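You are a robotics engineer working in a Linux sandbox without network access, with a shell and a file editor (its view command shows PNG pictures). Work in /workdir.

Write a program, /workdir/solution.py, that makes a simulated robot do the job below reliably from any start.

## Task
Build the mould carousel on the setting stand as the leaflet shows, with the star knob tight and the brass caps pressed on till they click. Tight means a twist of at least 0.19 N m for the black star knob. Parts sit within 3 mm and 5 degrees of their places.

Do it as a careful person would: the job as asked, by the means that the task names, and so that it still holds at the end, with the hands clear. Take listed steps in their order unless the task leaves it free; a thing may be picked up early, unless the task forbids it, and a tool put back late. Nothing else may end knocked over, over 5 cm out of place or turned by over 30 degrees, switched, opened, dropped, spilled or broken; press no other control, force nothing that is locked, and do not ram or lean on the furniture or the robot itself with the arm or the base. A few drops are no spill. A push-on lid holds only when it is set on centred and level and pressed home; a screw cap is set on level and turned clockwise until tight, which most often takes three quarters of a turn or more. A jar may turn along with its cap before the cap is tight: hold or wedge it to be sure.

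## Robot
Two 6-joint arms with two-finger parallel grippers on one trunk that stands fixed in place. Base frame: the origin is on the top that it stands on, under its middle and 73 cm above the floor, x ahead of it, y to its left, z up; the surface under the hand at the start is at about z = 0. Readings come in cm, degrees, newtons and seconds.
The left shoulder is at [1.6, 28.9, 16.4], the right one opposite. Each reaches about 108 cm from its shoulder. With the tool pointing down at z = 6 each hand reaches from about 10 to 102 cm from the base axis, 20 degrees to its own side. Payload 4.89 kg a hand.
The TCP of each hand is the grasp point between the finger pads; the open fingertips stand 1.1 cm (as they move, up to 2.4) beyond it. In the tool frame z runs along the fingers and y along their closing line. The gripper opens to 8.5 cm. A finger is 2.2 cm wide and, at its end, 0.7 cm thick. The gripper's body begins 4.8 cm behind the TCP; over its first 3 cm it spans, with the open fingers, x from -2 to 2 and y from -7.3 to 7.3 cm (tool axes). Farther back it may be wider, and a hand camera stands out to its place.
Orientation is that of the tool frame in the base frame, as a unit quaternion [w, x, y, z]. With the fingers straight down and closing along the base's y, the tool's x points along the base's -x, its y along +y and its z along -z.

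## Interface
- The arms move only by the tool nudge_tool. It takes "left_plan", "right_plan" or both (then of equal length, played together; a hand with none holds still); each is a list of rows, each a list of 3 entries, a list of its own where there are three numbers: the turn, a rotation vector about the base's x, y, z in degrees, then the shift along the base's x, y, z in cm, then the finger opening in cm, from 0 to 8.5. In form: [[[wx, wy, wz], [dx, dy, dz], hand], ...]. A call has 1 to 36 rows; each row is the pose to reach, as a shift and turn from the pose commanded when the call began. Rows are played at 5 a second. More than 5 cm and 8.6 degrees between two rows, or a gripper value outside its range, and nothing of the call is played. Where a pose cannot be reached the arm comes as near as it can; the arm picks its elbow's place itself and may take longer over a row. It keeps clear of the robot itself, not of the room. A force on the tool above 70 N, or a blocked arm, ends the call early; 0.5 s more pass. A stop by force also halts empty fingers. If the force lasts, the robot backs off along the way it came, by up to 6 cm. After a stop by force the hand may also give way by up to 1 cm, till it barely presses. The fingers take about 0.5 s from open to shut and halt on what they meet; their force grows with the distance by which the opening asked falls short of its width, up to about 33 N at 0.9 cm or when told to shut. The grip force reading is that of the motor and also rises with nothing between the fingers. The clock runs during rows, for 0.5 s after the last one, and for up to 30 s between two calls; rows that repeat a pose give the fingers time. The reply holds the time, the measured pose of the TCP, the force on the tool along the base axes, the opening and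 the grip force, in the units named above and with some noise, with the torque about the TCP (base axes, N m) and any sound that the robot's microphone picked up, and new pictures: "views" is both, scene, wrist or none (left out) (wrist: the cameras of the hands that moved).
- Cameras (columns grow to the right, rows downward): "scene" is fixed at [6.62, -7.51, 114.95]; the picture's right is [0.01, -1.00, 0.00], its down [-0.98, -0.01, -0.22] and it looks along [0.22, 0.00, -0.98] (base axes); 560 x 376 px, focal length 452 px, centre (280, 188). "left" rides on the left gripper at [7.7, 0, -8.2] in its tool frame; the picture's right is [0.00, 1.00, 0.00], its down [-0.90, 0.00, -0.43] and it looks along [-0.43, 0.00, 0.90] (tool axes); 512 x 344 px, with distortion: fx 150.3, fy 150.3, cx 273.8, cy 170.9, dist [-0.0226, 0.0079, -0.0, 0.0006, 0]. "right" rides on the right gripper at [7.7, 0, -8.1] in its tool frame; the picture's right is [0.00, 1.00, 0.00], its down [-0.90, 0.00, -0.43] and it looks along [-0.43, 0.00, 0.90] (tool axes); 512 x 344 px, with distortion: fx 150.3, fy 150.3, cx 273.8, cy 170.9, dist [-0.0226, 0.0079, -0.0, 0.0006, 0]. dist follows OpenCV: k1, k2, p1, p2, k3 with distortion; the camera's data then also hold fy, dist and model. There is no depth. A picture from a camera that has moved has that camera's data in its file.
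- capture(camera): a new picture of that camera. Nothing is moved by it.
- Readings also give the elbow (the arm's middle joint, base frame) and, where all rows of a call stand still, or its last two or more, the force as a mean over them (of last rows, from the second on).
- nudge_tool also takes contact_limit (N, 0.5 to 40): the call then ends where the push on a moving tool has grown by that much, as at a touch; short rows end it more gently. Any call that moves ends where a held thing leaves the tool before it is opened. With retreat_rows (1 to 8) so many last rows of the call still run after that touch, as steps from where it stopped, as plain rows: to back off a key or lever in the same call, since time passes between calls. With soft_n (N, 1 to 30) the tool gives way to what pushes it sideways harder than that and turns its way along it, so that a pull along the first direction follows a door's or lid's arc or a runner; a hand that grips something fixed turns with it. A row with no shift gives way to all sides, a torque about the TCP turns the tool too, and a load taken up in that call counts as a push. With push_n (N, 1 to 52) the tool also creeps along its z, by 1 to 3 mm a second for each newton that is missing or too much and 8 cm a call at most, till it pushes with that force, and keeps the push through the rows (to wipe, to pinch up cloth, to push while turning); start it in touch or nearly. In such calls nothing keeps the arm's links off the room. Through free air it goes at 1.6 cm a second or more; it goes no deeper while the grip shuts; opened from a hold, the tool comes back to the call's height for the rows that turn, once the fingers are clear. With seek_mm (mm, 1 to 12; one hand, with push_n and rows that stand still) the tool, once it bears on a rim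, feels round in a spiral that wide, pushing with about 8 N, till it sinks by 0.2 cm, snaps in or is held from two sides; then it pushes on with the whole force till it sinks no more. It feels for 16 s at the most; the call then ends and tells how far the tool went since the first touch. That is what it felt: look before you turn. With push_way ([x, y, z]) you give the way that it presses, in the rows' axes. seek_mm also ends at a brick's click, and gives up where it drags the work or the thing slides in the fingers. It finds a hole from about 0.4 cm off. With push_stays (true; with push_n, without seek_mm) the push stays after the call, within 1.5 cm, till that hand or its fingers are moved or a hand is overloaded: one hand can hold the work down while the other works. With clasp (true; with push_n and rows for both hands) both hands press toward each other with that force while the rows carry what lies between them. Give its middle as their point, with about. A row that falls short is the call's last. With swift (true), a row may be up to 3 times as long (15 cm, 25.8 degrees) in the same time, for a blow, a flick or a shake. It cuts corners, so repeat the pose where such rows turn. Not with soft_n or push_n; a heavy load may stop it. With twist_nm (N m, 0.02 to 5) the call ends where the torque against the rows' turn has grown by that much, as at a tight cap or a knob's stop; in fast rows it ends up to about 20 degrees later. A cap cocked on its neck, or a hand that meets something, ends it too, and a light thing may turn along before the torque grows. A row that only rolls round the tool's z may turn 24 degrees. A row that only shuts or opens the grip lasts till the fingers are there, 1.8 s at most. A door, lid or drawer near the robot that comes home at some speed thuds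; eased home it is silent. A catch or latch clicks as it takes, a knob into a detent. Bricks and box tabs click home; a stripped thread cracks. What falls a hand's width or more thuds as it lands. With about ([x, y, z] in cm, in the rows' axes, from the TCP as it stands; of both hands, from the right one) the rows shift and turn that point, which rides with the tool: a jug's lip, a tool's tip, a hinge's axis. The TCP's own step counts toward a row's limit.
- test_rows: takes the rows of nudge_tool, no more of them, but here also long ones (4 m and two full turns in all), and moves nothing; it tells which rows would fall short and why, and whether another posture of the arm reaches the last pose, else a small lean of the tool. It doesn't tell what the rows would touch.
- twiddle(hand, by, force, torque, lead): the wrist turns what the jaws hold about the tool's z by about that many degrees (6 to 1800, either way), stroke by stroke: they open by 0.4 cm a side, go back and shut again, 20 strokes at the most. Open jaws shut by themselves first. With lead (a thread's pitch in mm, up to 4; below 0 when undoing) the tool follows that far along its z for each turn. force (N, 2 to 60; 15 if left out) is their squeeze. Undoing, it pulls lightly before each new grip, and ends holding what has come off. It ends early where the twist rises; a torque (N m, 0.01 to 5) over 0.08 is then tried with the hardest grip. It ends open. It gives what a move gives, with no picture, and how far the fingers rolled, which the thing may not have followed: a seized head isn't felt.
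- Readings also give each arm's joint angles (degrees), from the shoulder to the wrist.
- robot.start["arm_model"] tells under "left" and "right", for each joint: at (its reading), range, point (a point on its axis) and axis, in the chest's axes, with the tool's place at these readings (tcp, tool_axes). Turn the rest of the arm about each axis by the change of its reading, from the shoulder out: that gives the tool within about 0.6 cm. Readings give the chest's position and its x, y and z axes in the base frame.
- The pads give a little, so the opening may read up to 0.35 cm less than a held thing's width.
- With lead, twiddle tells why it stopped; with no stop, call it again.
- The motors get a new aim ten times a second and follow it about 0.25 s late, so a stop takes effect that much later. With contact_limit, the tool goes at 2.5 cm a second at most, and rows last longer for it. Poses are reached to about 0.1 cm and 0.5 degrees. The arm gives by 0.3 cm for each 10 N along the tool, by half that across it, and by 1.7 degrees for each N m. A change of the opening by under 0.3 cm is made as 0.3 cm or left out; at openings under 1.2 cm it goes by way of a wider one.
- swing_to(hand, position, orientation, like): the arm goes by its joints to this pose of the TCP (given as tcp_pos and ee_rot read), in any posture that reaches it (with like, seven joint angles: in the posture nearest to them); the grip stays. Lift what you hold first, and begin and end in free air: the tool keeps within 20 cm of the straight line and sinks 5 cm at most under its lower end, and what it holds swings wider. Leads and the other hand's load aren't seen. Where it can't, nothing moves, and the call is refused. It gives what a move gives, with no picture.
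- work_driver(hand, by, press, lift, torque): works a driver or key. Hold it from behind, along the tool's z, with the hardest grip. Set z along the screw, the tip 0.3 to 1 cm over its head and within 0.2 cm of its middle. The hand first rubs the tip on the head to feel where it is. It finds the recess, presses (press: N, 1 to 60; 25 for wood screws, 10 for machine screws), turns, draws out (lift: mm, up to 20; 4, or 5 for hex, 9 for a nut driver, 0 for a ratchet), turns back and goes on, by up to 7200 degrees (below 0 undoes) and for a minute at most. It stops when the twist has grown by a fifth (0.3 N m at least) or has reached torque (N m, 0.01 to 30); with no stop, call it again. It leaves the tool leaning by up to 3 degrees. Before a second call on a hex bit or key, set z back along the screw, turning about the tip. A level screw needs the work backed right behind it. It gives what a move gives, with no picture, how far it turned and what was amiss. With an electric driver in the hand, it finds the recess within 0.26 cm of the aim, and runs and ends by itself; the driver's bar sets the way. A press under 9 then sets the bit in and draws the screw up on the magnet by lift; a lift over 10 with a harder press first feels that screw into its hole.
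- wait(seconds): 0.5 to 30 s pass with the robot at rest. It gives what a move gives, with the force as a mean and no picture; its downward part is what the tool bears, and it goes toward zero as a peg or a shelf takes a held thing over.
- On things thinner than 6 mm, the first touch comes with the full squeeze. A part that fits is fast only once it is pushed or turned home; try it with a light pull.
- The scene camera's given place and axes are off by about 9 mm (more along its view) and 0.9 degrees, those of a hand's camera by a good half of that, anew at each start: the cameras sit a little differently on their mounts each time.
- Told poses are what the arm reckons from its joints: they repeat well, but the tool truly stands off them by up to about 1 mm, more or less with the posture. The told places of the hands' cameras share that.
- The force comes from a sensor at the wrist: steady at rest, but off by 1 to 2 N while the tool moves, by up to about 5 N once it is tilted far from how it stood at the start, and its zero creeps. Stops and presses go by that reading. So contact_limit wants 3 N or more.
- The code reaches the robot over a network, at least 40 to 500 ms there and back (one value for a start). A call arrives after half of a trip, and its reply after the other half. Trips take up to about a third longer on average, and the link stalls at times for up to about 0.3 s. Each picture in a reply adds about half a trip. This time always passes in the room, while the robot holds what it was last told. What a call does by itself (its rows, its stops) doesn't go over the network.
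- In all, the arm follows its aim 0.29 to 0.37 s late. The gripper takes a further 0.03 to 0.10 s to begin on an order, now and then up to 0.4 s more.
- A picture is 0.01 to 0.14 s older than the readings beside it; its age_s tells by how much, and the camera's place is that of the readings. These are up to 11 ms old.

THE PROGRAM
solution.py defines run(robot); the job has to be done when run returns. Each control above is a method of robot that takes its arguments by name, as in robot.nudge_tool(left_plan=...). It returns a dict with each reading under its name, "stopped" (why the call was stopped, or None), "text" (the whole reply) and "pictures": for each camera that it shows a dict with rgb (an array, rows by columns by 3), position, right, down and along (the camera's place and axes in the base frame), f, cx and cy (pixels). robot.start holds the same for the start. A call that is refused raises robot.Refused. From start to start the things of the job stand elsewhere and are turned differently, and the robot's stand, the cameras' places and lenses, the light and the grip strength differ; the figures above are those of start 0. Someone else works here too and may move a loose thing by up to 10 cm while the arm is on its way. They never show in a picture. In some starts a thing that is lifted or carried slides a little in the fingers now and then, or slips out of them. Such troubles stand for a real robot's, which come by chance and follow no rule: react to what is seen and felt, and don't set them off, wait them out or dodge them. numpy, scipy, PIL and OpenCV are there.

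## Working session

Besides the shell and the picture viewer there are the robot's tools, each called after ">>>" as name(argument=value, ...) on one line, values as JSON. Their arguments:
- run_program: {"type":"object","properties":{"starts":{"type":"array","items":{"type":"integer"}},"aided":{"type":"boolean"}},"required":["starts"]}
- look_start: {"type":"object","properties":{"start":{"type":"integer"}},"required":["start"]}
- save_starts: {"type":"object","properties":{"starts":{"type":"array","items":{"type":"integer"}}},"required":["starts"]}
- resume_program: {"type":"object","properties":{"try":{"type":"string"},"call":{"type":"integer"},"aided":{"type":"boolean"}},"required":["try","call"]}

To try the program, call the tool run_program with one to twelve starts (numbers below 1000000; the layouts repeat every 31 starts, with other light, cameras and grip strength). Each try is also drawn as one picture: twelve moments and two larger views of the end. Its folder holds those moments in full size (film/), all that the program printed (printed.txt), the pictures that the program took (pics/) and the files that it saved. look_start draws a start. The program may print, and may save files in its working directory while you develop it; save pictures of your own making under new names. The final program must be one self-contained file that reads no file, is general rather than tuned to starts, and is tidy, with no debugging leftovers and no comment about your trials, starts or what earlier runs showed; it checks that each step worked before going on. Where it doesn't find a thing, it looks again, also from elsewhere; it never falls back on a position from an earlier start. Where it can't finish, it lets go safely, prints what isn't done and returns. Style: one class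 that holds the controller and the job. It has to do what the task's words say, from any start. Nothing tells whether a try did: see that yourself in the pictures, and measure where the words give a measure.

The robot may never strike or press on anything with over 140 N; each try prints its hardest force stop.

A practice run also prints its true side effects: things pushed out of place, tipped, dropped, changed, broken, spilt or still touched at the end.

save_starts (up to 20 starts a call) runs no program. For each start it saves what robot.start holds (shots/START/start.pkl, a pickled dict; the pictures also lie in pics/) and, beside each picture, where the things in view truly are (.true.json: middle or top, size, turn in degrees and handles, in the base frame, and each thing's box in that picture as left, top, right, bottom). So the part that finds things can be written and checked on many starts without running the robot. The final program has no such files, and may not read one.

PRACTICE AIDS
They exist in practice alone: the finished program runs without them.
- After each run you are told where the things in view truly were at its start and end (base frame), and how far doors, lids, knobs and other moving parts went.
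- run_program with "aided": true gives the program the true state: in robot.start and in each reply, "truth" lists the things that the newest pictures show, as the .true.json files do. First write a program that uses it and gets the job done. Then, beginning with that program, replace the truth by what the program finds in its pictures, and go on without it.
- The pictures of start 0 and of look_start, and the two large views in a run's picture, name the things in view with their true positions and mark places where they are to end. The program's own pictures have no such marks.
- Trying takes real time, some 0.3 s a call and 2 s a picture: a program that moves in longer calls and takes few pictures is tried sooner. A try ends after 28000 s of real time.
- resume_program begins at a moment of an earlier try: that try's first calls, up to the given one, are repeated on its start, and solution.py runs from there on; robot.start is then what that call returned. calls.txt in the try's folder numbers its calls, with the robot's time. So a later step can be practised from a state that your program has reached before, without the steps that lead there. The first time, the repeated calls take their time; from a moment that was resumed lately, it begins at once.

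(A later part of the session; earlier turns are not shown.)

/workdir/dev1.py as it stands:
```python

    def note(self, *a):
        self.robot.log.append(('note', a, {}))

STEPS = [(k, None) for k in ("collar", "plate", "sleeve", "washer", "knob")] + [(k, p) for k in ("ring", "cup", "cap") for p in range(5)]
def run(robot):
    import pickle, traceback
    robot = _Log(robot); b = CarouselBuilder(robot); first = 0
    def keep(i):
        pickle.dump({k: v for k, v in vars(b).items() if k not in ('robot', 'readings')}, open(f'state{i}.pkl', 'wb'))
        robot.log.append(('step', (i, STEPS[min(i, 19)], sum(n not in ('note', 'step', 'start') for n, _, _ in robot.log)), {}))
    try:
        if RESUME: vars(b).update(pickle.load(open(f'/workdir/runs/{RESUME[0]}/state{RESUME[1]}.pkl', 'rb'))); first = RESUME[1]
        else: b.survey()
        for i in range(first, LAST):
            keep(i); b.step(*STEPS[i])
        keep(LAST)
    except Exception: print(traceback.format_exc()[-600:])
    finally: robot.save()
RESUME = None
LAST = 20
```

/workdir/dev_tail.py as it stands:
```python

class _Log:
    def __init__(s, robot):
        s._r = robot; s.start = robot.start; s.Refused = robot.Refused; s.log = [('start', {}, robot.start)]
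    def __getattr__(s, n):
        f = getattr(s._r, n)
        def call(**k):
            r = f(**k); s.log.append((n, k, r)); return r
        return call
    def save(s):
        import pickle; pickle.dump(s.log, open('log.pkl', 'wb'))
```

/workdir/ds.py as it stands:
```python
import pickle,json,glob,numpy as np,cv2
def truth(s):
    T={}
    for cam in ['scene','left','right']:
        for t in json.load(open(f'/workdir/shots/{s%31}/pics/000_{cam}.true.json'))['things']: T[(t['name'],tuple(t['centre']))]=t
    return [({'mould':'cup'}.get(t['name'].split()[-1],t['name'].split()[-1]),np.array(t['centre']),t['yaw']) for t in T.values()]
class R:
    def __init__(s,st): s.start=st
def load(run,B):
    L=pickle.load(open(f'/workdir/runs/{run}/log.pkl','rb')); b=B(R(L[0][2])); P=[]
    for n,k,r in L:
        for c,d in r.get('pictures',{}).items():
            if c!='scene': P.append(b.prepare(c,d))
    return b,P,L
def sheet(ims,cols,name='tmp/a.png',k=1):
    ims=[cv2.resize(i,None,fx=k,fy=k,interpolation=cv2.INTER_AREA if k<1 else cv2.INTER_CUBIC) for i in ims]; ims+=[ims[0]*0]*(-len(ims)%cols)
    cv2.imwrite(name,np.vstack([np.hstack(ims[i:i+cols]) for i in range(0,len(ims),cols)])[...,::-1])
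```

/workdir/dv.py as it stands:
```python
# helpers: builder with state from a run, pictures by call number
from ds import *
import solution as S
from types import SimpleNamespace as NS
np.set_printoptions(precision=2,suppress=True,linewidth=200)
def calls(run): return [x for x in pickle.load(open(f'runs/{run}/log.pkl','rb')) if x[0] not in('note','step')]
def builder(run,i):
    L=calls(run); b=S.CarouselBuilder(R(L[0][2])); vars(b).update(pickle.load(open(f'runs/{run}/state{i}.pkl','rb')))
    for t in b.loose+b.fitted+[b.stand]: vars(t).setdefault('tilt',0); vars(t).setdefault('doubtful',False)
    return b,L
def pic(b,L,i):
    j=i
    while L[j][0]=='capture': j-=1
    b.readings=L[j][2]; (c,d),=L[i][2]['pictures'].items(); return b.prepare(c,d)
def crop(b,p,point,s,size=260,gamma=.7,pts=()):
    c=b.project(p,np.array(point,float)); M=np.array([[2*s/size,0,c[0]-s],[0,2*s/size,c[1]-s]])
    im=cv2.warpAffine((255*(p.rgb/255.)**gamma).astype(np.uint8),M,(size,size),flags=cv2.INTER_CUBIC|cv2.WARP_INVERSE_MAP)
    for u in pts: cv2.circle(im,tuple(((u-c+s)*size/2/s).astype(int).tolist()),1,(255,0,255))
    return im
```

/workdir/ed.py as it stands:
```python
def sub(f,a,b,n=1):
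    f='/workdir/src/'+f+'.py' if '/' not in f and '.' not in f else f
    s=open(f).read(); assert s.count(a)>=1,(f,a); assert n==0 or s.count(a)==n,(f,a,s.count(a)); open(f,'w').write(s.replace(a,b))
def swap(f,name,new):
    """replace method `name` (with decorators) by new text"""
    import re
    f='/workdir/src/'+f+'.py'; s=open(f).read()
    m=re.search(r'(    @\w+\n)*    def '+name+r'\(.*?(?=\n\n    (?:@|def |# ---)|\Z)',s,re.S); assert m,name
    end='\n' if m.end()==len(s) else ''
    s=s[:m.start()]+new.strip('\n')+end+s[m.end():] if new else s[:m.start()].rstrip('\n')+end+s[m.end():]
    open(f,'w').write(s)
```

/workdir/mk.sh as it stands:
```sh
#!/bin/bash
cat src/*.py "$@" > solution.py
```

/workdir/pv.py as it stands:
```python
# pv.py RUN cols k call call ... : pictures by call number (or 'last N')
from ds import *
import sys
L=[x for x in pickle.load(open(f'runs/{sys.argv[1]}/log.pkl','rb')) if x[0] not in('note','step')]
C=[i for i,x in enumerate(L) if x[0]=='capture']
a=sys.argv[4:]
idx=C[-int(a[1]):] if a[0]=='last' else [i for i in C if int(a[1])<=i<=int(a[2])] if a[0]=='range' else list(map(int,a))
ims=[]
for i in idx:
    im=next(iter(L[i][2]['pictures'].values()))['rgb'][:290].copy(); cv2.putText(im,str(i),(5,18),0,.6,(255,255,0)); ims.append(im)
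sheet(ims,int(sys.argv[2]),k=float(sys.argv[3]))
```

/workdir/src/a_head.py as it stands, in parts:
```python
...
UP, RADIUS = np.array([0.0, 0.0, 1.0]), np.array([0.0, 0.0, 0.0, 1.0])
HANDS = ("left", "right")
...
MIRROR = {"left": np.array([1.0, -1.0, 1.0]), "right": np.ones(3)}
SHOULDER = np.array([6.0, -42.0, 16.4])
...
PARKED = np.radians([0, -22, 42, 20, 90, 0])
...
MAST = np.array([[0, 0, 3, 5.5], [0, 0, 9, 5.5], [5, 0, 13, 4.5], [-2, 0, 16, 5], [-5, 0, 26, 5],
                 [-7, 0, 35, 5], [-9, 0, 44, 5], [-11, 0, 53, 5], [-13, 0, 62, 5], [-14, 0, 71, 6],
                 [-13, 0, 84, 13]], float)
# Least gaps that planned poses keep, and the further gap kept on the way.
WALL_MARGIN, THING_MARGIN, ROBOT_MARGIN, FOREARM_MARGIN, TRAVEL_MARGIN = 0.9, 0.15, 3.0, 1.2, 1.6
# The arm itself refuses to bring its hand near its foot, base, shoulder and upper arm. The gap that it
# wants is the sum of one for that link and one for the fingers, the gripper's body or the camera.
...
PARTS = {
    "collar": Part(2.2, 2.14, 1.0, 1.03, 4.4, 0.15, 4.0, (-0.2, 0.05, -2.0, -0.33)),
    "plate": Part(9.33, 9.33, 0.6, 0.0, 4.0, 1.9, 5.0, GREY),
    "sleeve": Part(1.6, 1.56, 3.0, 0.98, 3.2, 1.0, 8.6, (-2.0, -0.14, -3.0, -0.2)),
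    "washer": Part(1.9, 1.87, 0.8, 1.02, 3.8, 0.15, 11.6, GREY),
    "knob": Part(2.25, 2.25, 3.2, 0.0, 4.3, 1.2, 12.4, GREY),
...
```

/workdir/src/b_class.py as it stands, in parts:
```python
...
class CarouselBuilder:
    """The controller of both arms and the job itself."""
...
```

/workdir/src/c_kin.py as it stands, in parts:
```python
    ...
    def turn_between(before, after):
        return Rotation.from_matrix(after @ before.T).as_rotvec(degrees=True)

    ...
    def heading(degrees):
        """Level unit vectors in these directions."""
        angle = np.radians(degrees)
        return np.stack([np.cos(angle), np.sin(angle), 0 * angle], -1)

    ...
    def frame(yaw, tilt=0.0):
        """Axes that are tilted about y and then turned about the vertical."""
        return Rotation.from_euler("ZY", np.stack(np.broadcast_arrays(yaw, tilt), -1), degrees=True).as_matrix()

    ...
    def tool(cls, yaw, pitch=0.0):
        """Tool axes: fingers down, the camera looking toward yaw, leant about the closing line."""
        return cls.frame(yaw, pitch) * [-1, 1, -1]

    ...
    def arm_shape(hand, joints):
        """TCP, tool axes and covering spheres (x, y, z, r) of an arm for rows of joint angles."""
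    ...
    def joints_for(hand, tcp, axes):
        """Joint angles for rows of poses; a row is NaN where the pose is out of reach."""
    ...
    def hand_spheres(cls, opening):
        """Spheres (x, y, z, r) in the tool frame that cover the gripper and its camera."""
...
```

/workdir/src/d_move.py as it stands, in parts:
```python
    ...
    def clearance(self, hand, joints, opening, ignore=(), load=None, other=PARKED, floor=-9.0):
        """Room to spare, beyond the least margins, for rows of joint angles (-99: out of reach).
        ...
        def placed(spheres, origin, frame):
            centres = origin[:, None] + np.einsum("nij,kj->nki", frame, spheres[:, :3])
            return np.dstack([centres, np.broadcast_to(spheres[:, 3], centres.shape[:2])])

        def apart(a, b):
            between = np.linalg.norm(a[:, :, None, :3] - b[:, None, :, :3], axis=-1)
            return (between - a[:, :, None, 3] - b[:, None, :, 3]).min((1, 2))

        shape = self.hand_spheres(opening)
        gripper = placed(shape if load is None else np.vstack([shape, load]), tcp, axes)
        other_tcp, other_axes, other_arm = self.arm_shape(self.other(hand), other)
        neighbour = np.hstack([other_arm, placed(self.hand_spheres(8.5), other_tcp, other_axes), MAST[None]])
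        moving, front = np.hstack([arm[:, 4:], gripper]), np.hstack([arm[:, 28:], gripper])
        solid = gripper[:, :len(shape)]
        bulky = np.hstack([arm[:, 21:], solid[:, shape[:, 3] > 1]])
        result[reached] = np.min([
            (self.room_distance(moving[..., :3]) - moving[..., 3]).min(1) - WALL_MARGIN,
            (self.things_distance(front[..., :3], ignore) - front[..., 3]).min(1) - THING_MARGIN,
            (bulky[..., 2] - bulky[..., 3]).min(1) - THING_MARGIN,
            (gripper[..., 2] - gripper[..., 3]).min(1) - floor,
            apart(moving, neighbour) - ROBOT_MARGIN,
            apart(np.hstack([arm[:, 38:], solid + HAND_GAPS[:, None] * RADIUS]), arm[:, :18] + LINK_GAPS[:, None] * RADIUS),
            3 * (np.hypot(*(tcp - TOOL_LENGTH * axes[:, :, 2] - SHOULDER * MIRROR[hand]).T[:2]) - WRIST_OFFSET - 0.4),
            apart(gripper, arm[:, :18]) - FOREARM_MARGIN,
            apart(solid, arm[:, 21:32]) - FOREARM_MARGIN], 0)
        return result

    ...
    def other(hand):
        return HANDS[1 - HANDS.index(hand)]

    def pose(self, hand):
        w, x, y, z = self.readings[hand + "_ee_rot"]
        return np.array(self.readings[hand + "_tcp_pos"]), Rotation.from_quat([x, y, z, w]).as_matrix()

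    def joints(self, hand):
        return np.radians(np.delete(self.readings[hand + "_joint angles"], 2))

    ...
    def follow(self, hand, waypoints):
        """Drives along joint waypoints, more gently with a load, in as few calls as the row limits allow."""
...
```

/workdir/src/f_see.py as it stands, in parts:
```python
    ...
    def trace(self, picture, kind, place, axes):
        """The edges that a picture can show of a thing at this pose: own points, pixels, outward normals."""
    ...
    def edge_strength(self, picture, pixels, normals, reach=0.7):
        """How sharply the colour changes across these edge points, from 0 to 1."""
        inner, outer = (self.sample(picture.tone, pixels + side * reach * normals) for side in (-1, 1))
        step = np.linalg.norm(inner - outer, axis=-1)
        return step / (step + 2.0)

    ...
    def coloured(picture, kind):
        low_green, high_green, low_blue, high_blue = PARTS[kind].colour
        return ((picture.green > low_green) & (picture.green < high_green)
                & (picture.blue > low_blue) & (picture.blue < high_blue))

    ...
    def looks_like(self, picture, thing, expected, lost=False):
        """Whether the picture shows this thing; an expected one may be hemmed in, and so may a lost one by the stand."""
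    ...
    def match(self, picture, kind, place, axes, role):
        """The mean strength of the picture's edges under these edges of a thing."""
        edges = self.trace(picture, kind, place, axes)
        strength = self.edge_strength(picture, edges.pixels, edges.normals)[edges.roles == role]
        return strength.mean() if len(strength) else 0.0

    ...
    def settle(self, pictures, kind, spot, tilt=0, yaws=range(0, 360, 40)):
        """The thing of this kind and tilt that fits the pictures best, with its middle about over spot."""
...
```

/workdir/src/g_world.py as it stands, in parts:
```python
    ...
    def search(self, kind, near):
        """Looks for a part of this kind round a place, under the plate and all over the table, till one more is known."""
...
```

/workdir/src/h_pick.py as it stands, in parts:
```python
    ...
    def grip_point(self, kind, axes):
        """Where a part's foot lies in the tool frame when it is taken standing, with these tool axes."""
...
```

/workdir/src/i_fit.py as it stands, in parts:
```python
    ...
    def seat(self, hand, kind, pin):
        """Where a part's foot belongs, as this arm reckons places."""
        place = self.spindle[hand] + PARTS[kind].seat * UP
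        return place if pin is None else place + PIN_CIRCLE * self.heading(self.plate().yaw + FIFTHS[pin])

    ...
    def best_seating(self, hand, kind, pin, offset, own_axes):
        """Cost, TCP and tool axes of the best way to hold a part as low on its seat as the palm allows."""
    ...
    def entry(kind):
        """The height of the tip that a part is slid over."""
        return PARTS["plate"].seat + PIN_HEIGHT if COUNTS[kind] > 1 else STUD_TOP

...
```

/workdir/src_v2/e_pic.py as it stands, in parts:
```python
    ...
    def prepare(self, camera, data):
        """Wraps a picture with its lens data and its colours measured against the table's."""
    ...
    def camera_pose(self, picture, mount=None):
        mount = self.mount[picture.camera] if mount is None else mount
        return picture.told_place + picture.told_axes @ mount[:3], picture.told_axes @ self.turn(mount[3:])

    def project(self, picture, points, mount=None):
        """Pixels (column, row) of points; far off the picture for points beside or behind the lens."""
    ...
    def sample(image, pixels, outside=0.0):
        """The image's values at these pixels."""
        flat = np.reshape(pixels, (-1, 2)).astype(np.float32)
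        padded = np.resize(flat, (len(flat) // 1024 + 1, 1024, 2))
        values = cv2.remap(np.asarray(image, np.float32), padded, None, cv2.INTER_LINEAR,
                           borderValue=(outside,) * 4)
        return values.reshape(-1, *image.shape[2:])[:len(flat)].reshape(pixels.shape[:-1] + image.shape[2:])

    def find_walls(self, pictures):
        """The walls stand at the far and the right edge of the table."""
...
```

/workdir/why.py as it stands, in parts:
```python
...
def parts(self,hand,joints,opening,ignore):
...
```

```bash
cd /workdir && cat > dev6.py <<'E'

    def note(self, *a):
        pass
def run(robot):
    import pickle
    b = CarouselBuilder(robot); rng = np.random.default_rng(1); out = []
    b.back_wall, b.side_wall = 200, -200
    for hand in HANDS:
        b.follow(b.other(hand), np.array([b.joints(b.other(hand)), PARKED]))
        b.follow(hand, np.array([b.joints(hand), PARKED]))
        start = b.joints(hand); p0, A0 = b.pose(hand)
        def gap(J):
            arm = b.arm_shape(hand, J)[2][:, 4:]
            return (np.linalg.norm(arm[:, :, None, :3] - MAST[None, None, :, :3], axis=-1) - arm[:, :, None, 3] - MAST[:, 3]).min((1, 2))
        n = 0
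        while n < 110:
            r = rng.uniform(17, 34); a = rng.uniform(-70, 40)
            tcp = (SHOULDER * [1, 1, 0] + r * b.heading(a) + rng.uniform(2, 32) * UP) * MIRROR[hand]
            axes = b.tool(rng.uniform(-60, 60))
            J = b.joints_for(hand, tcp, axes)
            if not np.isfinite(J).all() or not -3 < gap(J)[0] < 0.5: continue
            mid = b.joints_for(hand, tcp + 16 * b.heading(a) * MIRROR[hand], axes)
            if not np.isfinite(mid).all() or abs(mid[0, 5] - J[0, 5]) > 2: continue
            W = np.vstack([np.linspace(start, mid[0], 7)[1:], np.linspace(mid[0], J[0], 31)[1:]])
            if gap(W[:7]).min() < 5.5: continue
            T, A, _ = b.arm_shape(hand, W)
            rows = [[b.turn_between(A0, x).tolist(), (t - p0).tolist(), 8.5] for t, x in zip(T, A)]
            try: res = robot.test_rows(**{hand + '_plan': rows})['text']
            except robot.Refused as e: res = 'REFUSED ' + str(e)
            out.append((hand, W, gap(W), res)); n += 1
    pickle.dump(out, open('probe.pkl', 'wb'))
E
./mk.sh dev6.py
```

```text
(no output)
```

>>> run_program(starts=[0])

```text
start 0: the program ran to its end; ended at 54 s after 224 calls; force stops 0; side effects: none; picture: runs/022_start0/film.png
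truly, at the start (base frame, cm): bronze thrust collar middle [49.4, 27.7, 0.5], turned 98.0 degrees; carousel plate middle [32.2, 20.5, 3.5], turned 180.0 degrees; red spacer sleeve middle [29.0, 7.4, 1.5], turned -177.0 degrees; clamp washer middle [50.1, 34.3, 0.4], turned -83.0 degrees; blue seat ring middle [22.1, 5.1, 0.5], turned 139.0 degrees; nylon cup mould middle [37.0, -10.2, 2.3], turned 57.0 degrees; blue seat ring middle [32.0, -25.7, 0.5], turned 166.0 degrees; nylon cup mould middle [48.5, -32.9, 2.3], turned 108.0 degrees; blue seat ring middle [22.0, -34.2, 0.5], turned -157.0 degrees; nylon cup mould middle [24.7, -3.3, 2.3], turned 98.0 degrees; blue seat ring middle [20.5, -44.1, 0.5], turned 29.0 degrees; nylon cup mould middle [8.0, -23.2, 2.3], turned -51.0 degrees; blue seat ring middle [22.3, -13.3, 0.5], turned -69.0 degrees; nylon cup mould middle [42.0, -46.8, 2.3], turned -167.0 degrees; brass mould cap middle [38.7, -18.8, 0.7], turned 174.0 degrees; brass mould cap middle [57.1, -36.5, 0.7], turned -55.0 degrees
truly, at the end (base frame, cm): bronze thrust collar middle [49.4, 27.7, 0.5], turned 98.0 degrees; carousel plate middle [32.2, 20.5, 3.5], turned 180.0 degrees; red spacer sleeve middle [29.0, 7.4, 1.5], turned -177.0 degrees; clamp washer middle [50.1, 34.3, 0.4], turned -83.0 degrees; blue seat ring middle [22.1, 5.1, 0.5], turned 139.0 degrees; nylon cup mould middle [37.0, -10.2, 2.3], turned 57.0 degrees; blue seat ring middle [32.0, -25.7, 0.5], turned 166.0 degrees; nylon cup mould middle [48.5, -32.9, 2.3], turned 108.0 degrees; blue seat ring middle [22.0, -34.2, 0.5], turned -157.0 degrees; nylon cup mould middle [24.7, -3.3, 2.3], turned 98.0 degrees; blue seat ring middle [20.5, -44.1, 0.5], turned 29.0 degrees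; nylon cup mould middle [8.0, -23.2, 2.3], turned -51.0 degrees; blue seat ring middle [22.3, -13.3, 0.5], turned -69.0 degrees; nylon cup mould middle [42.0, -46.8, 2.3], turned -167.0 degrees; brass mould cap middle [38.7, -18.8, 0.7], turned 174.0 degrees; brass mould cap middle [57.1, -36.5, 0.7], turned -55.0 degrees
```

```bash
cd /workdir && cat > t_q.py <<'E'
from dv import *
import re
D=pickle.load(open('runs/022_start0/probe.pkl','rb'))
print(D[0][3][:600])
for hand,W,g,res in D[:220:4]:
    m=re.search(r'[rR]ows? (\d+)',res)
    k=int(m[1])-1 if m else None
    print(hand[0],k,None if k is None else g[k].round(2),g[-1].round(2),np.degrees(W[k if k is not None else -1]).round()[:3],re.sub(r'.*?row \d+','',res)[:70].replace('\n',' '))
E
python3 t_q.py
```

```text
left hand would fall short: row 36 (row 36: the arm would meet the robot's body; short by 0.5 cm and 0.0 degrees; no clear posture reaches the last pose from here; it does with the tool turned by [-14.0, 7.0, 0.0] degrees about the base axes)
l 35 -0.77 -0.77 [-67. -56. 123.] : the arm would meet the robot's body; short by 0.5 cm and 0.0 degrees
l None None -2.18 [-49. -51. 132.] every row is in reach
l None None -2.61 [-45. -52. 142.] every row is in reach
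l None None -2.68 [-45. -52. 141.] every row is in reach
l None None 0.49 [-38. -47. 140.] every row is in reach
l 31 -0.53 -3.0 [-68. -55. 137.] : the arm would meet the robot's body; short by 0.4 cm and 0.0 degrees
l None None -0.26 [-67. -54. 124.] every row is in reach
l 30 1.71 -1.17 [-55. -47. 154.] : the arm would meet the robot's body; short by 0.5 cm and 0.0 degrees
l None None -0.29 [-63. -54. 139.] every row is in reach
l None None -2.34 [-47. -51. 127.] every row is in reach
l None None -0.52 [-44. -47. 139.] every row is in reach
l 31 0.22 -1.37 [-57. -50. 153.] : the arm would meet the robot's body; short by 0.7 cm and 0.0 degrees
l 28 0.31 -2.94 [-36. -52. 150.] : the arm would meet the robot's body; short by 0.7 cm and 0.0 degrees
l 35 -2.14 -2.14 [-47. -51. 152.] : the arm would meet the robot's body; short by 0.7 cm and 0.0 degrees
l None None -1.05 [-39. -53. 145.] every row is in reach
l None None -1.3 [-47. -49. 142.] every row is in reach
l 31 0.13 -1.14 [-36. -51. 153.] : the arm would meet the robot's body; short by 0.5 cm and 0.0 degrees
l 33 -1.83 -2.68 [-54. -55. 132.] : the arm would meet the robot's body; short by 0.6 cm and 0.0 degrees
l None None 0.46 [-67. -52. 132.] every row is in reach
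l 33 -0.81 -2.21 [-67. -56. 127.] : the arm would meet the robot's body; short by 0.6 cm and 0.0 degrees
l 33 -0.51 -1.7 [-68. -55. 133.] : the arm would meet the robot's body; short by 0.5 cm and 0.0 degrees
l None None -2.33 [-50. -52. 136.] every row is in reach
l None None -0.83 [-46. -48. 130.] every row is in reach
l None None -0.57 [-64. -55. 125.] every row is in reach
l None None -1.82 [-41. -53. 122.] every row is in reach
l None None -1.23 [-54. -52. 127.] every row is in reach
l None None 0.23 [-78. -58. 143.] every row is in reach
l 35 -2.28 -2.28 [-42. -54. 125.] : the arm would meet the robot's body; short by 0.6 cm and 0.0 degrees
r 35 -0.4 -0.4 [-69. -55. 129.] : the arm would meet the robot's body; short by 0.6 cm and 0.0 degrees
r None None -1.25 [-60. -55. 142.] every row is in reach
r None None -1.26 [-48. -49. 151.] every row is in reach
r 34 -2.69 -2.97 [-44. -53. 122.] : the arm would meet the robot's body; short by 0.7 cm and 0.0 degrees
r 30 1.31 -0.92 [-62. -49. 152.] : the arm would meet the robot's body; short by 0.4 cm and 0.0 degrees
r None None -1.34 [-54. -52. 131.] every row is in reach
r 32 -0.54 -2.66 [-65. -55. 149.] : the arm would meet the robot's body; short by 0.7 cm and 0.0 degrees
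r 33 -0.7 -2.08 [-67. -56. 138.] : the arm would meet the robot's body; short by 0.5 cm and 0.0 degrees
r None None 0.16 [-39. -47. 127.] every row is in reach
r 34 -1.23 -1.57 [-59. -55. 149.] : the arm would meet the robot's body; short by 0.6 cm and 0.0 degrees
r 34 -0.36 -0.89 [-73. -56. 134.] : the arm would meet the robot's body; short by 0.7 cm and 0.0 degrees
r 30 2.12 0.07 [-33. -56. 149.] : the arm would meet the robot's body; short by 0.7 cm and 0.0 degrees
r 31 1.22 -0.67 [-62. -50. 153.] : the arm would meet the robot's body; short by 0.6 cm and 0.0 degrees
r None None -2.42 [-49. -52. 125.] every row is in reach
r None None -1.9 [-63. -57. 125.] every row is in reach
r 33 -2.08 -2.85 [-53. -54. 139.] : the arm would meet the robot's body; short by 0.5 cm and 0.0 degrees
r None None -0.08 [-42. -47. 138.] every row is in reach
r None None -0.34 [-48. -47. 155.] every row is in reach
r None None -1.37 [-58. -55. 130.] every row is in reach
r 33 1.31 0.18 [-75. -54. 145.] : the arm would meet the robot's body; short by 0.5 cm and 0.0 degrees
r 30 0.59 -2.32 [-62. -51. 153.] : the arm would meet the robot's body; short by 0.6 cm and 0.0 degrees
r None None 0.17 [-69. -53. 132.] every row is in reach
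r 29 -0.09 -2.99 [-70. -55. 144.] : the arm would meet the robot's body; short by 0.3 cm and 0.0 degrees
r None None -1.56 [-52. -51. 133.] every row is in reach
r 35 -2.85 -2.85 [-46. -53. 124.] : the arm would meet the robot's body; short by 0.6 cm and 0.0 degrees
r 32 0.37 -0.88 [-66. -52. 153.] : the arm would meet the robot's body; short by 0.7 cm and 0.0 degrees
r 34 -0.25 -0.77 [-73. -56. 133.] : the arm would meet the robot's body; short by 0.6 cm and 0.0 degrees
```

```bash
cd /workdir && cat > t_q.py <<'E'
from why import *
import re
D=pickle.load(open('runs/022_start0/probe.pkl','rb'))
b,L=builder('021_start23',14); b.side_wall=-200; b.back_wall=200; b.leaflet=None
rows=[]
for hand,W,g,res in D:
    m=re.search(r'[rR]ows? (\d+)',res)
    if not m: continue
    k=int(m[1])-1
    P=parts(b,hand,W[k:k+1],8.5,[])[0]
    arm=b.arm_shape(hand,W[k])[2][0]
    Dm=np.linalg.norm(arm[:,None,:3]-S.MAST[None,:,:3],axis=-1)-arm[:,None,3]-S.MAST[:,3]
    if P[7]>0: rows.append((round(g[k],2),round(P[7],2),np.unravel_index(Dm[4:].argmin(),Dm[4:].shape)[0]+4,np.degrees(W[k]).round()))
rows.sort(key=lambda r:-r[0])
for r in rows[:14]: print(r)
E
python3 t_q.py
```

```text
(np.float64(-0.07), np.float64(2.37), np.int64(18), array([-71., -55., 135.,  80.,  90., -43.]))
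(np.float64(-0.09), np.float64(2.0), np.int64(18), array([-70., -55., 144.,  89.,  90., -31.]))
(np.float64(-0.11), np.float64(3.93), np.int64(18), array([-72., -55., 127.,  72.,  90., -88.]))
(np.float64(-0.15), np.float64(3.27), np.int64(18), array([-71., -55., 131.,  76.,  90., -46.]))
(np.float64(-0.23), np.float64(3.28), np.int64(18), array([-69., -55., 135.,  80.,  90., -31.]))
(np.float64(-0.25), np.float64(3.35), np.int64(18), array([-73., -56., 133.,  78.,  90., -26.]))
(np.float64(-0.36), np.float64(0.1), np.int64(18), array([ -75.,  -57.,  140.,   83.,   90., -125.]))
(np.float64(-0.36), np.float64(1.91), np.int64(18), array([-73., -56., 134.,  78.,  90., -45.]))
(np.float64(-0.4), np.float64(3.5), np.int64(18), array([ -69.,  -55.,  129.,   73.,   90., -114.]))
(np.float64(-0.51), np.float64(2.28), np.int64(18), array([ -68.,  -55.,  133.,   78.,   90., -124.]))
(np.float64(-0.53), np.float64(5.16), np.int64(18), array([-68., -55., 125.,  70.,  90., -63.]))
(np.float64(-0.53), np.float64(0.77), np.int64(18), array([-68., -55., 137.,  81.,  90., -89.]))
(np.float64(-0.64), np.float64(1.51), np.int64(18), array([-68., -56., 134.,  78.,  90., -62.]))
(np.float64(-0.66), np.float64(5.25), np.int64(18), array([ -68.,  -56.,  125.,   69.,   90., -120.]))
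```

```bash
cd /workdir && cat > tmp/p.py <<'E'
from ed import *
sub('d_move','''        neighbour = np.hstack([other_arm, placed(self.hand_spheres(8.5), other_tcp, other_axes), MAST[None]])
''','''        neighbour = np.hstack([other_arm, placed(self.hand_spheres(8.5), other_tcp, other_axes)])
''')
sub('d_move','''            apart(moving, neighbour) - ROBOT_MARGIN,
''','''            apart(moving, neighbour) - ROBOT_MARGIN,
            apart(front, MAST[None]) - ROBOT_MARGIN,
            apart(arm[:, 4:28], MAST[None]) - ELBOW_MARGIN,
''')
sub('a_head','''WALL_MARGIN, THING_MARGIN, ROBOT_MARGIN, FOREARM_MARGIN, TRAVEL_MARGIN = 0.9, 0.15, 3.0, 1.2, 1.6
''','''WALL_MARGIN, THING_MARGIN, ROBOT_MARGIN, ELBOW_MARGIN, FOREARM_MARGIN = 0.9, 0.15, 3.0, 0.6, 1.2
TRAVEL_MARGIN = 1.6
''')
E
python3 tmp/p.py; ./mk.sh dev1.py dev_tail.py; cat > t_q.py <<'E'
from dv import *
import glob,os
for run in sorted(glob.glob('runs/01[6-9]*')+glob.glob('runs/02*')+glob.glob('runs/010*')):
    f=run+'/state1.pkl'
    if not os.path.exists(f): continue
    s=pickle.load(open(f,'rb')); st=s['stand']; lf=s['leaflet']
    print(run[5:],st.place[:2],round(st.yaw),round(st.index%360),'wall',s['side_wall'],s['back_wall'],'leaf',None if lf is None else ((lf.place-st.place)[:2],round(lf.yaw,1)))
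E
python3 t_q.py
```

```text
010_start0 [35.62 -1.03] 0 180 wall -53.75 74.0 leaf (array([17.38, -2.56]), np.float64(3.2))
010_start13 [ 30.66 -15.99] 0 180 wall -69.0 69.25 leaf (array([15.9 , -2.01]), np.float64(3.2))
010_start17 [35.69 -1.02] 0 180 wall -53.75 74.25 leaf (array([15.97,  2.56]), np.float64(3.5))
010_start20 [ 35.69 -41.03] 0 180 wall -93.75 74.25 leaf (array([17.95, -6.35]), np.float64(-0.4))
016_start1 [35.75 -1.01] 0 180 wall -53.75 74.0 leaf (array([16.32,  6.75]), np.float64(-5.7))
016_start10 [35.61 -5.93] 0 180 wall -58.5 73.75 leaf (array([18.09, -0.85]), np.float64(0.9))
016_start11 [ 35.73 -11.06] 0 180 wall -64.0 74.25 leaf (array([17.98,  0.81]), np.float64(-0.2))
016_start12 [35.65 -1.01] 0 180 wall -53.75 74.25 leaf (array([17.49,  1.1 ]), np.float64(2.8))
016_start3 [35.72 -0.99] 0 180 wall -54.0 74.5 leaf (array([17.91, -0.01]), np.float64(0.4))
016_start4 [35.66 -0.99] 0 180 wall -53.75 74.0 leaf (array([17.79,  0.09]), np.float64(-0.4))
016_start44 [ 30.7  -15.97] 0 180 wall -68.75 69.0 leaf (array([15.92, -2.08]), np.float64(3.3))
016_start5 [35.67 -5.98] 0 180 wall -58.75 74.25 leaf (array([17.95,  0.  ]), np.float64(0.0))
016_start6 [ 35.68 -30.95] 0 180 wall -83.75 74.0 leaf (array([17.72, -0.02]), np.float64(-0.5))
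016_start7 [35.64 -1.01] 0 180 wall -53.75 74.0 leaf (array([17.83,  0.07]), np.float64(-0.5))
016_start8 [35.67 -0.94] 0 180 wall -53.75 74.5 leaf (array([18.16, -0.63]), np.float64(-0.8))
016_start9 [35.71 -0.93] 0 180 wall -53.75 74.5 leaf (array([17.97, -0.03]), np.float64(0.3))
021_start14 [35.6  -0.98] 0 180 wall -53.75 74.0 leaf (array([17.84,  1.72]), np.float64(-1.3))
021_start16 [30.63 -1.02] 0 180 wall -53.75 69.5 leaf (array([18.29, -0.45]), np.float64(-1.0))
021_start18 [ 35.67 -20.95] 0 180 wall -73.75 73.75 leaf (array([18.71,  0.56]), np.float64(-0.3))
021_start19 [ 35.62 -10.97] 0 180 wall -63.75 74.0 leaf (array([17.86,  0.  ]), np.float64(0.0))
021_start21 [ 35.67 -10.98] 0 180 wall -63.75 74.25 leaf (array([16.63,  3.8 ]), np.float64(-2.5))
021_start22 [35.74 -1.07] 0 180 wall -53.75 74.25 leaf (array([18.71, -4.24]), np.float64(0.2))
021_start23 [ 35.66 -41.06] 0 180 wall -93.75 74.0 leaf (array([17.01,  1.45]), np.float64(-1.4))
```

```bash
cd /workdir && cat > t_q.py <<'E'
from dv import *
import copy
b0,L=builder('021_start23',14)
from scipy.spatial import cKDTree
b0.clutter=cKDTree(np.array([[0,0,-99.]])); b0.loose=[]
up=b0.tool(0.)
for x in (25.7,30.7,35.7,40.7):
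  line=[]
  for y in (4,-1,-11,-21,-26,-31,-36,-41,-46,-51):
    b=copy.deepcopy(b0); d=np.array([x,y,0])-b.stand.place
    for t in b.fitted+[b.stand,b.leaflet]: t.place=t.place+d
    for h in b.spindle: b.spindle[h]=b.spindle[h]+d
    b.side_wall+=d[1]; b.back_wall+=d[0]
    full=list(b.fitted); bad=[]
    full.append(NS(**{**vars(full[-1]),'pin':4,'place':b.seat('right','cup',4)}))
    for kind,n in (('collar',0),('plate',1),('sleeve',2),('washer',3),('knob',4),('ring',10),('cup',15),('cap',15)):
        for pin in ([None] if n<5 else range(5)):
            b.fitted=[t for t in full[:n] if not(t.kind==kind and t.pin==pin)]
            own=up.T
            c=min(b.best_seating(h,kind,pin,b.grip_point(kind,up),own)[0] for h in S.HANDS) if kind!='plate' else min(b.best_seating(h,kind,pin,b.grip_point(kind,up),up.T@b.frame(a))[0] for h in S.HANDS for a in (0,))
            if not np.isfinite(c): bad.append(f'{kind}{pin if pin is not None else ""}')
    line.append(f'{y}:{",".join(bad) or "ok"}')
  print(x,*line)
E
python3 t_q.py
```

```text
25.7 4:ok -1:ok -11:ok -21:ok -26:ok -31:ok -36:ok -41:ring0,ring4,cup0,cup4,cap0,cap4 -46:collar,plate,sleeve,washer,knob,ring4,cup4,cap4 -51:ring2,ring3,ring4,cup2,cup3,cup4,cap2,cap3
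30.7 4:ok -1:ok -11:ok -21:ok -26:ok -31:ok -36:ok -41:ring4,cup4,cap4 -46:ring4,cup4,cap4 -51:ring3,cup3,cap3
35.7 4:ok -1:ok -11:ok -21:ok -26:ok -31:ok -36:ok -41:ok -46:ok -51:ok
40.7 4:ok -1:ok -11:ok -21:ok -26:ok -31:ok -36:ok -41:ok -46:ok -51:ok
```

```bash
cd /workdir && cat > t_q2.py <<'E'
from dv import *
for s in range(31):
    d=pickle.load(open(f'shots/{s}/start.pkl','rb')); b=S.CarouselBuilder(R(d))
    P=[b.prepare(h,d['pictures'][h]) for h in S.HANDS]; b.find_walls(P); print(s,b.back_wall,b.side_wall,end=' | ')
E
python3 t_q2.py; cat >> t_q.py <<'E'
from why import parts
b=copy.deepcopy(b0); d=np.array([30.7,-41,0])-b.stand.place
for t in b.fitted+[b.stand,b.leaflet]: t.place=t.place+d
for h in b.spindle: b.spindle[h]=b.spindle[h]+d
hand='right'
for kind in ('ring','cup','cap'):
  axes=b.tool(np.arange(0,360,7.5)); tcp=b.seat(hand,kind,4)-np.einsum('nij,nj->ni',axes,b.grip_point(kind,axes))
  above=b.entry(kind)+S.HOVER-S.PARTS[kind].seat
  for s in np.linspace(.4,above,2):
    J=b.joints_for(hand,tcp+s*S.UP,axes); okk=np.isfinite(J).all(1); print(kind,s,okk.sum())
    if not okk.any(): continue
    C=b.clearance(hand,J[okk],4.1+1.2,b.fitted)
    P=parts(b,hand,J[okk],4.1+1.2,b.fitted)
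    for i in np.argsort(-C)[:1]: print('  ',np.arange(0,360,7.5)[okk][i],np.degrees(J[okk][i]).round(),round(C[i],2),P[i])
E
sed -i 's/^for x in (25.7,30.7,35.7,40.7)/for x in ()/' t_q.py; python3 t_q.py
```

```text
0 75.75 -53.75 | 1 75.25 -54.25 | 2 73.75 -53.75 | 3 73.5 -53.25 | 4 75.0 -53.75 | 5 74.25 -58.5 | 6 73.25 -83.25 | 7 74.0 -53.25 | 8 76.0 -54.0 | 9 74.25 -53.5 | 10 73.75 -58.5 | 11 73.0 -63.5 | 12 74.25 -55.25 | 13 70.0 -69.5 | 14 73.5 -53.5 | 15 74.25 -74.5 | 16 69.75 -54.25 | 17 74.0 -54.25 | 18 73.75 -74.5 | 19 74.5 -64.25 | 20 74.0 -94.25 | 21 74.25 -63.75 | 22 74.25 -53.5 | 23 73.75 -94.75 | 24 73.75 -93.75 | 25 74.5 -53.25 | 26 73.75 -53.5 | 27 74.5 -54.0 | 28 74.5 -54.75 | 29 73.75 -54.25 | 30 73.5 -53.0 | ring 0.4 46
   7.5 [-51. -52. 157. 105.  90. -59.] -2.59 [21.29 65.    1.01 47.   10.17 47.   -1.99 -1.17  9.55]
ring 8.9 46
   0.0 [-51. -55. 145.  90.  90. -51.] -3.37 [25.87 65.    4.19 47.   18.67 47.   -2.77  0.52  9.5 ]
cup 0.4 46
   210.0 [-51. -54. 153.  99.  90.  99.] -3.18 [20.62 85.    3.96 71.   13.3  47.   -2.58 -2.1  13.08]
cup 8.0 46
   0.0 [-51. -55. 142.  87.  90. -51.] -3.34 [26.99 65.    5.   32.   20.9  47.   -2.74  1.39  9.5 ]
cap 0.4 46
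   0.0 [-51. -55. 149.  94.  90. -51.] -3.34 [24.59 65.    3.32 47.   16.1  47.   -2.74  0.02  9.5 ]
cap 3.4000000000000004 46
   0.0 [-51. -55. 144.  89.  90. -51.] -3.37 [26.09 65.    4.38 47.   19.1  47.   -2.77  0.66  9.5 ]
```

```bash
cd /workdir && python3 sm.py 021 | cut -c1-260 | grep -v "STAGED[^;]*;$" | head -70
```

```text
021_start14 step 20 calls 902 seeks 2 slips 
  step14: #571 STAGED cup r11 z14; #580 shove 32,-12,0;
  step18: #764 cap moved;**
  step19: #873 fingers met something on way to cap;
021_start15 step 0 calls 384 seeks 0 slips 
  step0: #62 STAGED collar r0 z16; #120 no loose collar;*****
021_start16 step 19 calls 678 seeks 2 slips 
  step19: #585 no room to take cap;******
021_start18 step 20 calls 836 seeks 7 slips knob#156:0.8 ring#349:0.3 
  step17: #551 STAGED cap r14 z14; #568 DROP;
  step18: #616 STAGED cap r16 z15; #681 cap moved;**
  step19: #782 shove 28,-12,0;
021_start19 step 20 calls 882 seeks 7 slips cup#614:0.3 
  step4: #213 STAGED knob r0 z16; #251 knob moved;**
  step19: #817 cap moved;
021_start21 step 4 calls 309 seeks 2 slips 
  step0: #48 collar moved;
  step4: #212 STAGED knob r2 z16; #232 knob moved;*****
021_start22 step 2 calls 316 seeks 2 slips plate#131:0.3 
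  step1: #70 DROP; #109 knob moved;
  step2: #149 STAGED sleeve r5 z15; #201 no room to take sleeve;*** #277 no loose sleeve; #316 no room to take sleeve;
021_start23 step 14 calls 442 seeks 3 slips 
  step14: #442 neither hand has room to fit cup;******
```

```bash
cd /workdir && python3 lg.py 021_start19 n 210:290; python3 pv.py 021_start19 4 0.8 range 214 285
```

```text
  n STAGED knob [ 0.   -0.03 15.67]
  n SETBACK staged drop
  n examined knob [ 49.7  -19.44   2.  ] 130.56 90 3 3 [0.96 1.33 0.98]
  n examined knob [ 56.   -42.71   2.  ] 155.42 90 3 3 [1.08 1.37 1.09]
  n SETBACK the knob is not where it was seen
  n examined knob [ 51.44 -41.26   2.  ] -16.38 90 2 3 [1.13 1.41 1.13]
  n examined knob [ 52.98 -45.73   2.  ] 17.02 90 2 3 [1.2  1.32 1.06]
  n SETBACK the knob is not where it was seen
```

View /workdir/tmp/a.png

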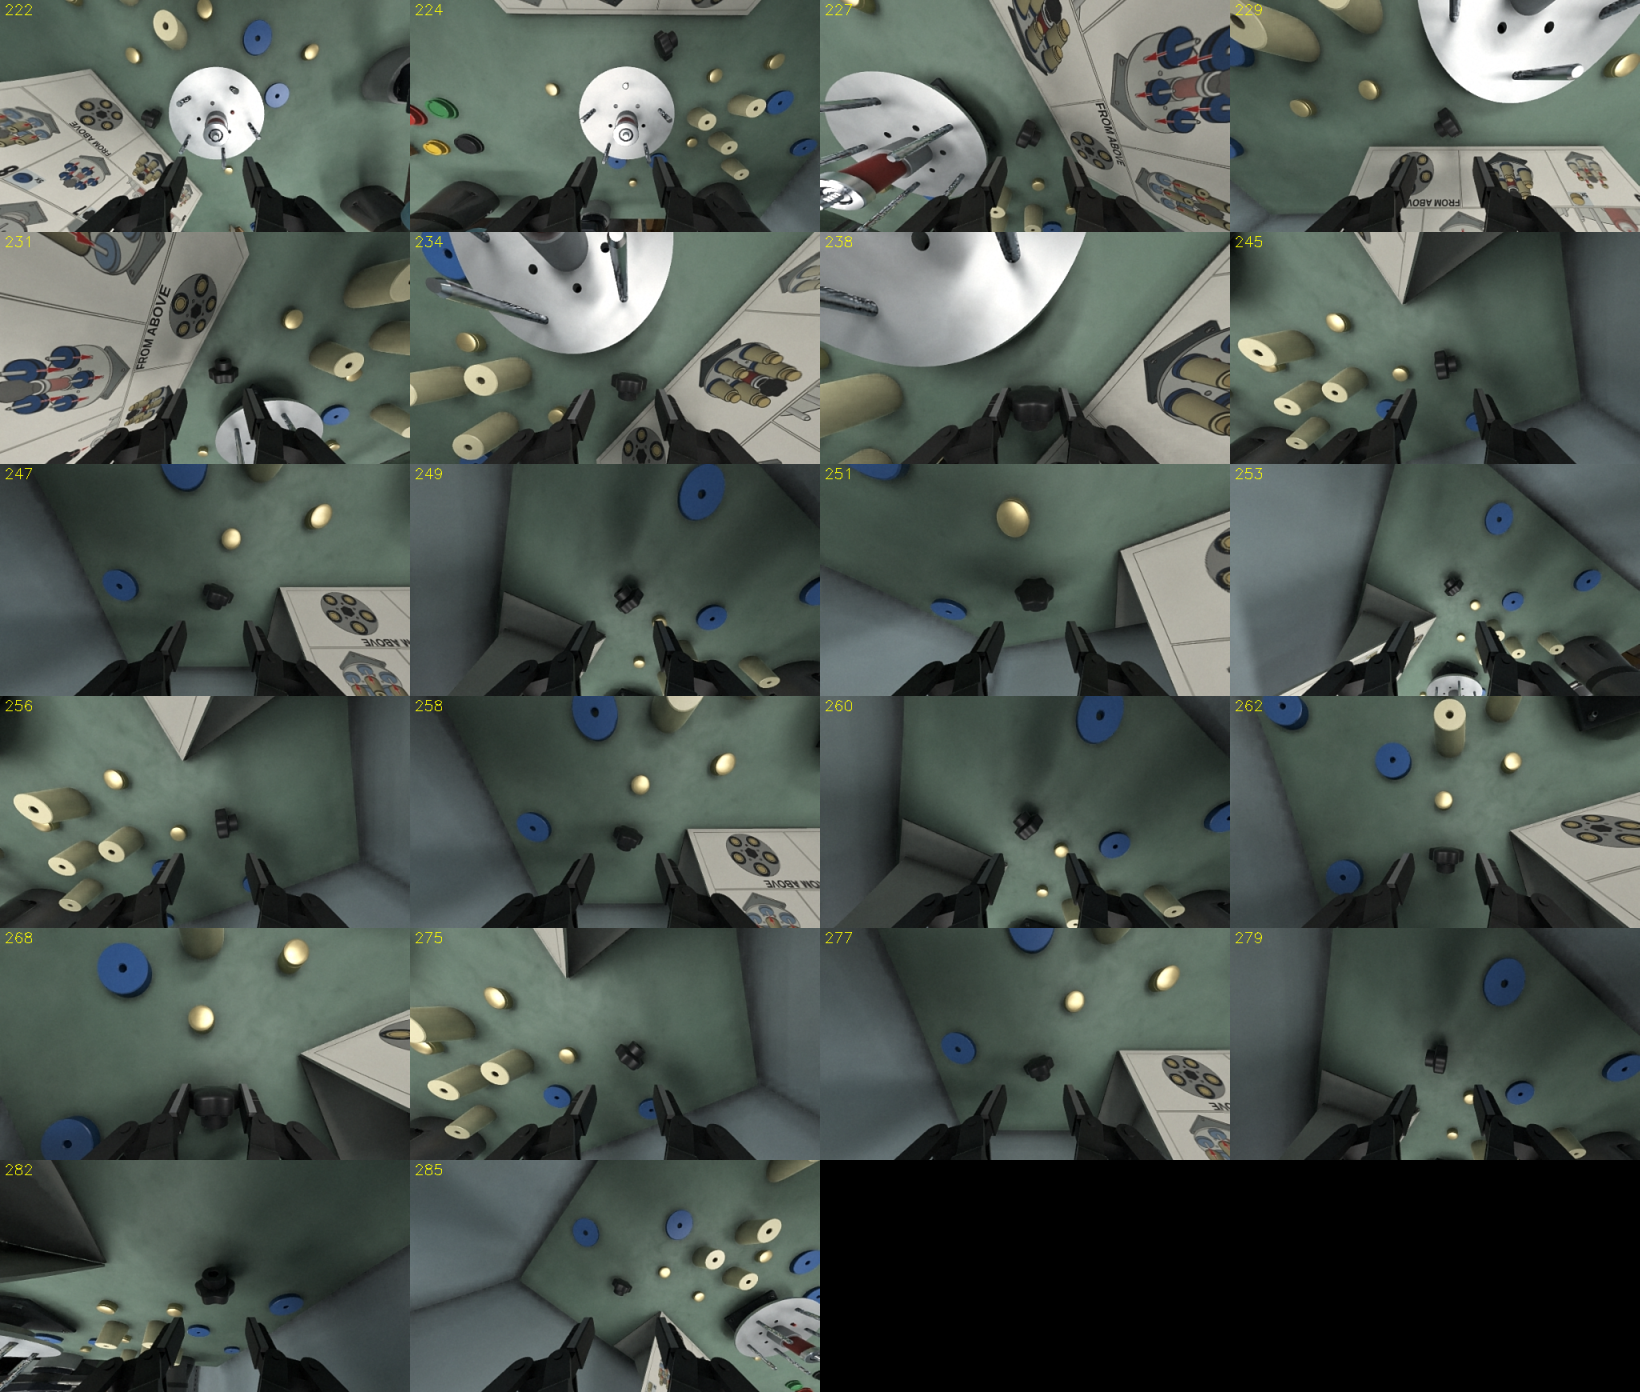

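```bash
cd /workdir && cat >> dv.py <<'E'
def tests(self,picture,thing):
    kind, part, place, axes = thing.kind, S.PARTS[thing.kind], thing.place, self.frame(thing.yaw, thing.tilt)
    edges = self.trace(picture, kind, place, axes)
    pixels, normals = edges.pixels[edges.silhouette], edges.normals[edges.silhouette]
    if not len(pixels): return 'unseen'
    colour = self.coloured(picture, kind)
    band = max(2.8, 0.3 * picture.focal[0] / np.linalg.norm(place - self.camera_pose(picture)[0]))
    face, around = self.project(picture, self.face(thing)), pixels + band * normals
    bright = picture.tone.mean(2)
    shade = np.log(np.median(self.sample(bright, pixels - 1.5 * normals)) / np.median(self.sample(bright, pixels + 2 * band * normals)))
    middle = self.project(picture, place + part.height * S.UP + 0.1 * self.heading(S.FIFTHS))
    hole = np.log(np.median(self.sample(bright, face)) / self.sample(bright, middle).mean())
    d=dict(share=edges.share,face=self.sample(colour, face).mean(),inner=self.sample(colour, pixels - 1.5 * normals).mean(),table=self.sample(picture.table, around).mean(),carr=self.sample(colour, around).mean(),edge=np.median(self.edge_strength(picture, pixels, normals)),shade=shade,hole=hole,g=np.median(self.sample(picture.green,face)),b=np.median(self.sample(picture.blue,face)),lev=np.median(self.sample(picture.rgb[...,1],face)))
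    if kind=='knob' and not thing.tilt: d['lobed']=self.match(picture, kind, place, axes, S.TOP_EDGE) - self.match(picture, kind, place, self.frame(thing.yaw + 30), S.TOP_EDGE)
    return ' '.join(f'{k}={v:.2f}' for k,v in d.items())
def show(b,p,t,s=45):
    e=b.trace(p,t.kind,t.place,b.frame(t.yaw,t.tilt)); return crop(b,p,t.place+S.UP*.5,s,pts=e.pixels[::2])
E
cat > t_q.py <<'E'
from dv import *
b,L=builder('021_start19',4); ims=[]
for i,pl,yaw in ((251,[56,-42.71,2],155.42),(282,[52.98,-45.73,2],17.02),(262,[51.44,-41.26,2],-16.38)):
    p=pic(b,L,i); t=NS(kind='knob',place=np.array(pl,float),yaw=yaw,tilt=90)
    s=b.settle([p],'knob',b.middle(t),90,[yaw]); print(i,s.place,s.yaw,b.looks_like(p,s,True),tests(b,p,s)); ims.append(show(b,p,s))
b,L=builder('021_start22',1); t=[t for t in b.loose if t.kind=='knob'][0]
p=pic(b,L,109); s=b.settle([p],'knob',b.middle(t)); print(t.place,s.place,tests(b,p,s)); ims.append(show(b,p,s,120))
b,L=builder('021_start21',0); t=[t for t in b.loose if t.kind=='collar'][0]
p=pic(b,L,48); s=b.settle([p],'collar',b.middle(t)); print(t.place,s.place,tests(b,p,s)); ims.append(show(b,p,s,120))
sheet(ims,5,k=1)
E
python3 t_q.py; python3 lg.py 021_start21 n 205:310 | head -30
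```

```text
251 [ 55.97 -43.45   2.  ] 136.64925625 False share=1.00 face=0.29 inner=0.26 table=0.90 carr=0.08 edge=0.41 shade=-0.51 hole=-0.66 g=-0.04 b=-0.01 lev=22.31
282 [ 52.76 -44.16   2.  ] -16.6483875 False share=1.00 face=0.52 inner=0.33 table=0.71 carr=0.09 edge=0.39 shade=-0.66 hole=-0.85 g=-0.07 b=0.06 lev=16.96
262 [ 51.59 -40.81   2.  ] -22.28088125 True share=1.00 face=1.00 inner=0.41 table=0.77 carr=0.22 edge=0.45 shade=-0.33 hole=-0.46 g=-0.11 b=-0.04 lev=36.14
[23.91  2.34  0.  ] [23.81  2.35  0.  ] share=1.00 face=0.95 inner=0.47 table=1.00 carr=0.00 edge=0.56 shade=-0.46 hole=0.10 g=-0.14 b=0.01 lev=24.05 lobed=0.33
[51.02 26.33  0.  ] [50.35 25.72  0.  ] share=1.00 face=0.00 inner=0.00 table=1.00 carr=0.00 edge=0.03 shade=-0.04 hole=0.00 g=-0.00 b=0.01 lev=62.20
  n STAGED knob [-2.28  0.33 15.74]
  n SETBACK staged drop
  n examined knob [36.35  0.73  2.  ] 96.94 90 3 3 [1.21 1.35 0.99]
  n SETBACK the knob is not where it was seen
  n SETBACK the knob is not where it was seen
  n examined knob [27.18 30.65  3.2 ] -4.9 180 2 3 [0.85 0.86 0.97]
  n SETBACK the knob is not where it was seen
  n examined knob [27.07 31.04  3.2 ] 9.01 180 2 3 [0.9  0.89 1.02]
  n SETBACK the knob is not where it was seen
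  n SETBACK the knob is not where it was seen
  n examined knob [35.92  0.39  2.  ] 88.72 90 3 3 [1.17 1.23 0.95]
  n SETBACK the knob is not where it was seen
```

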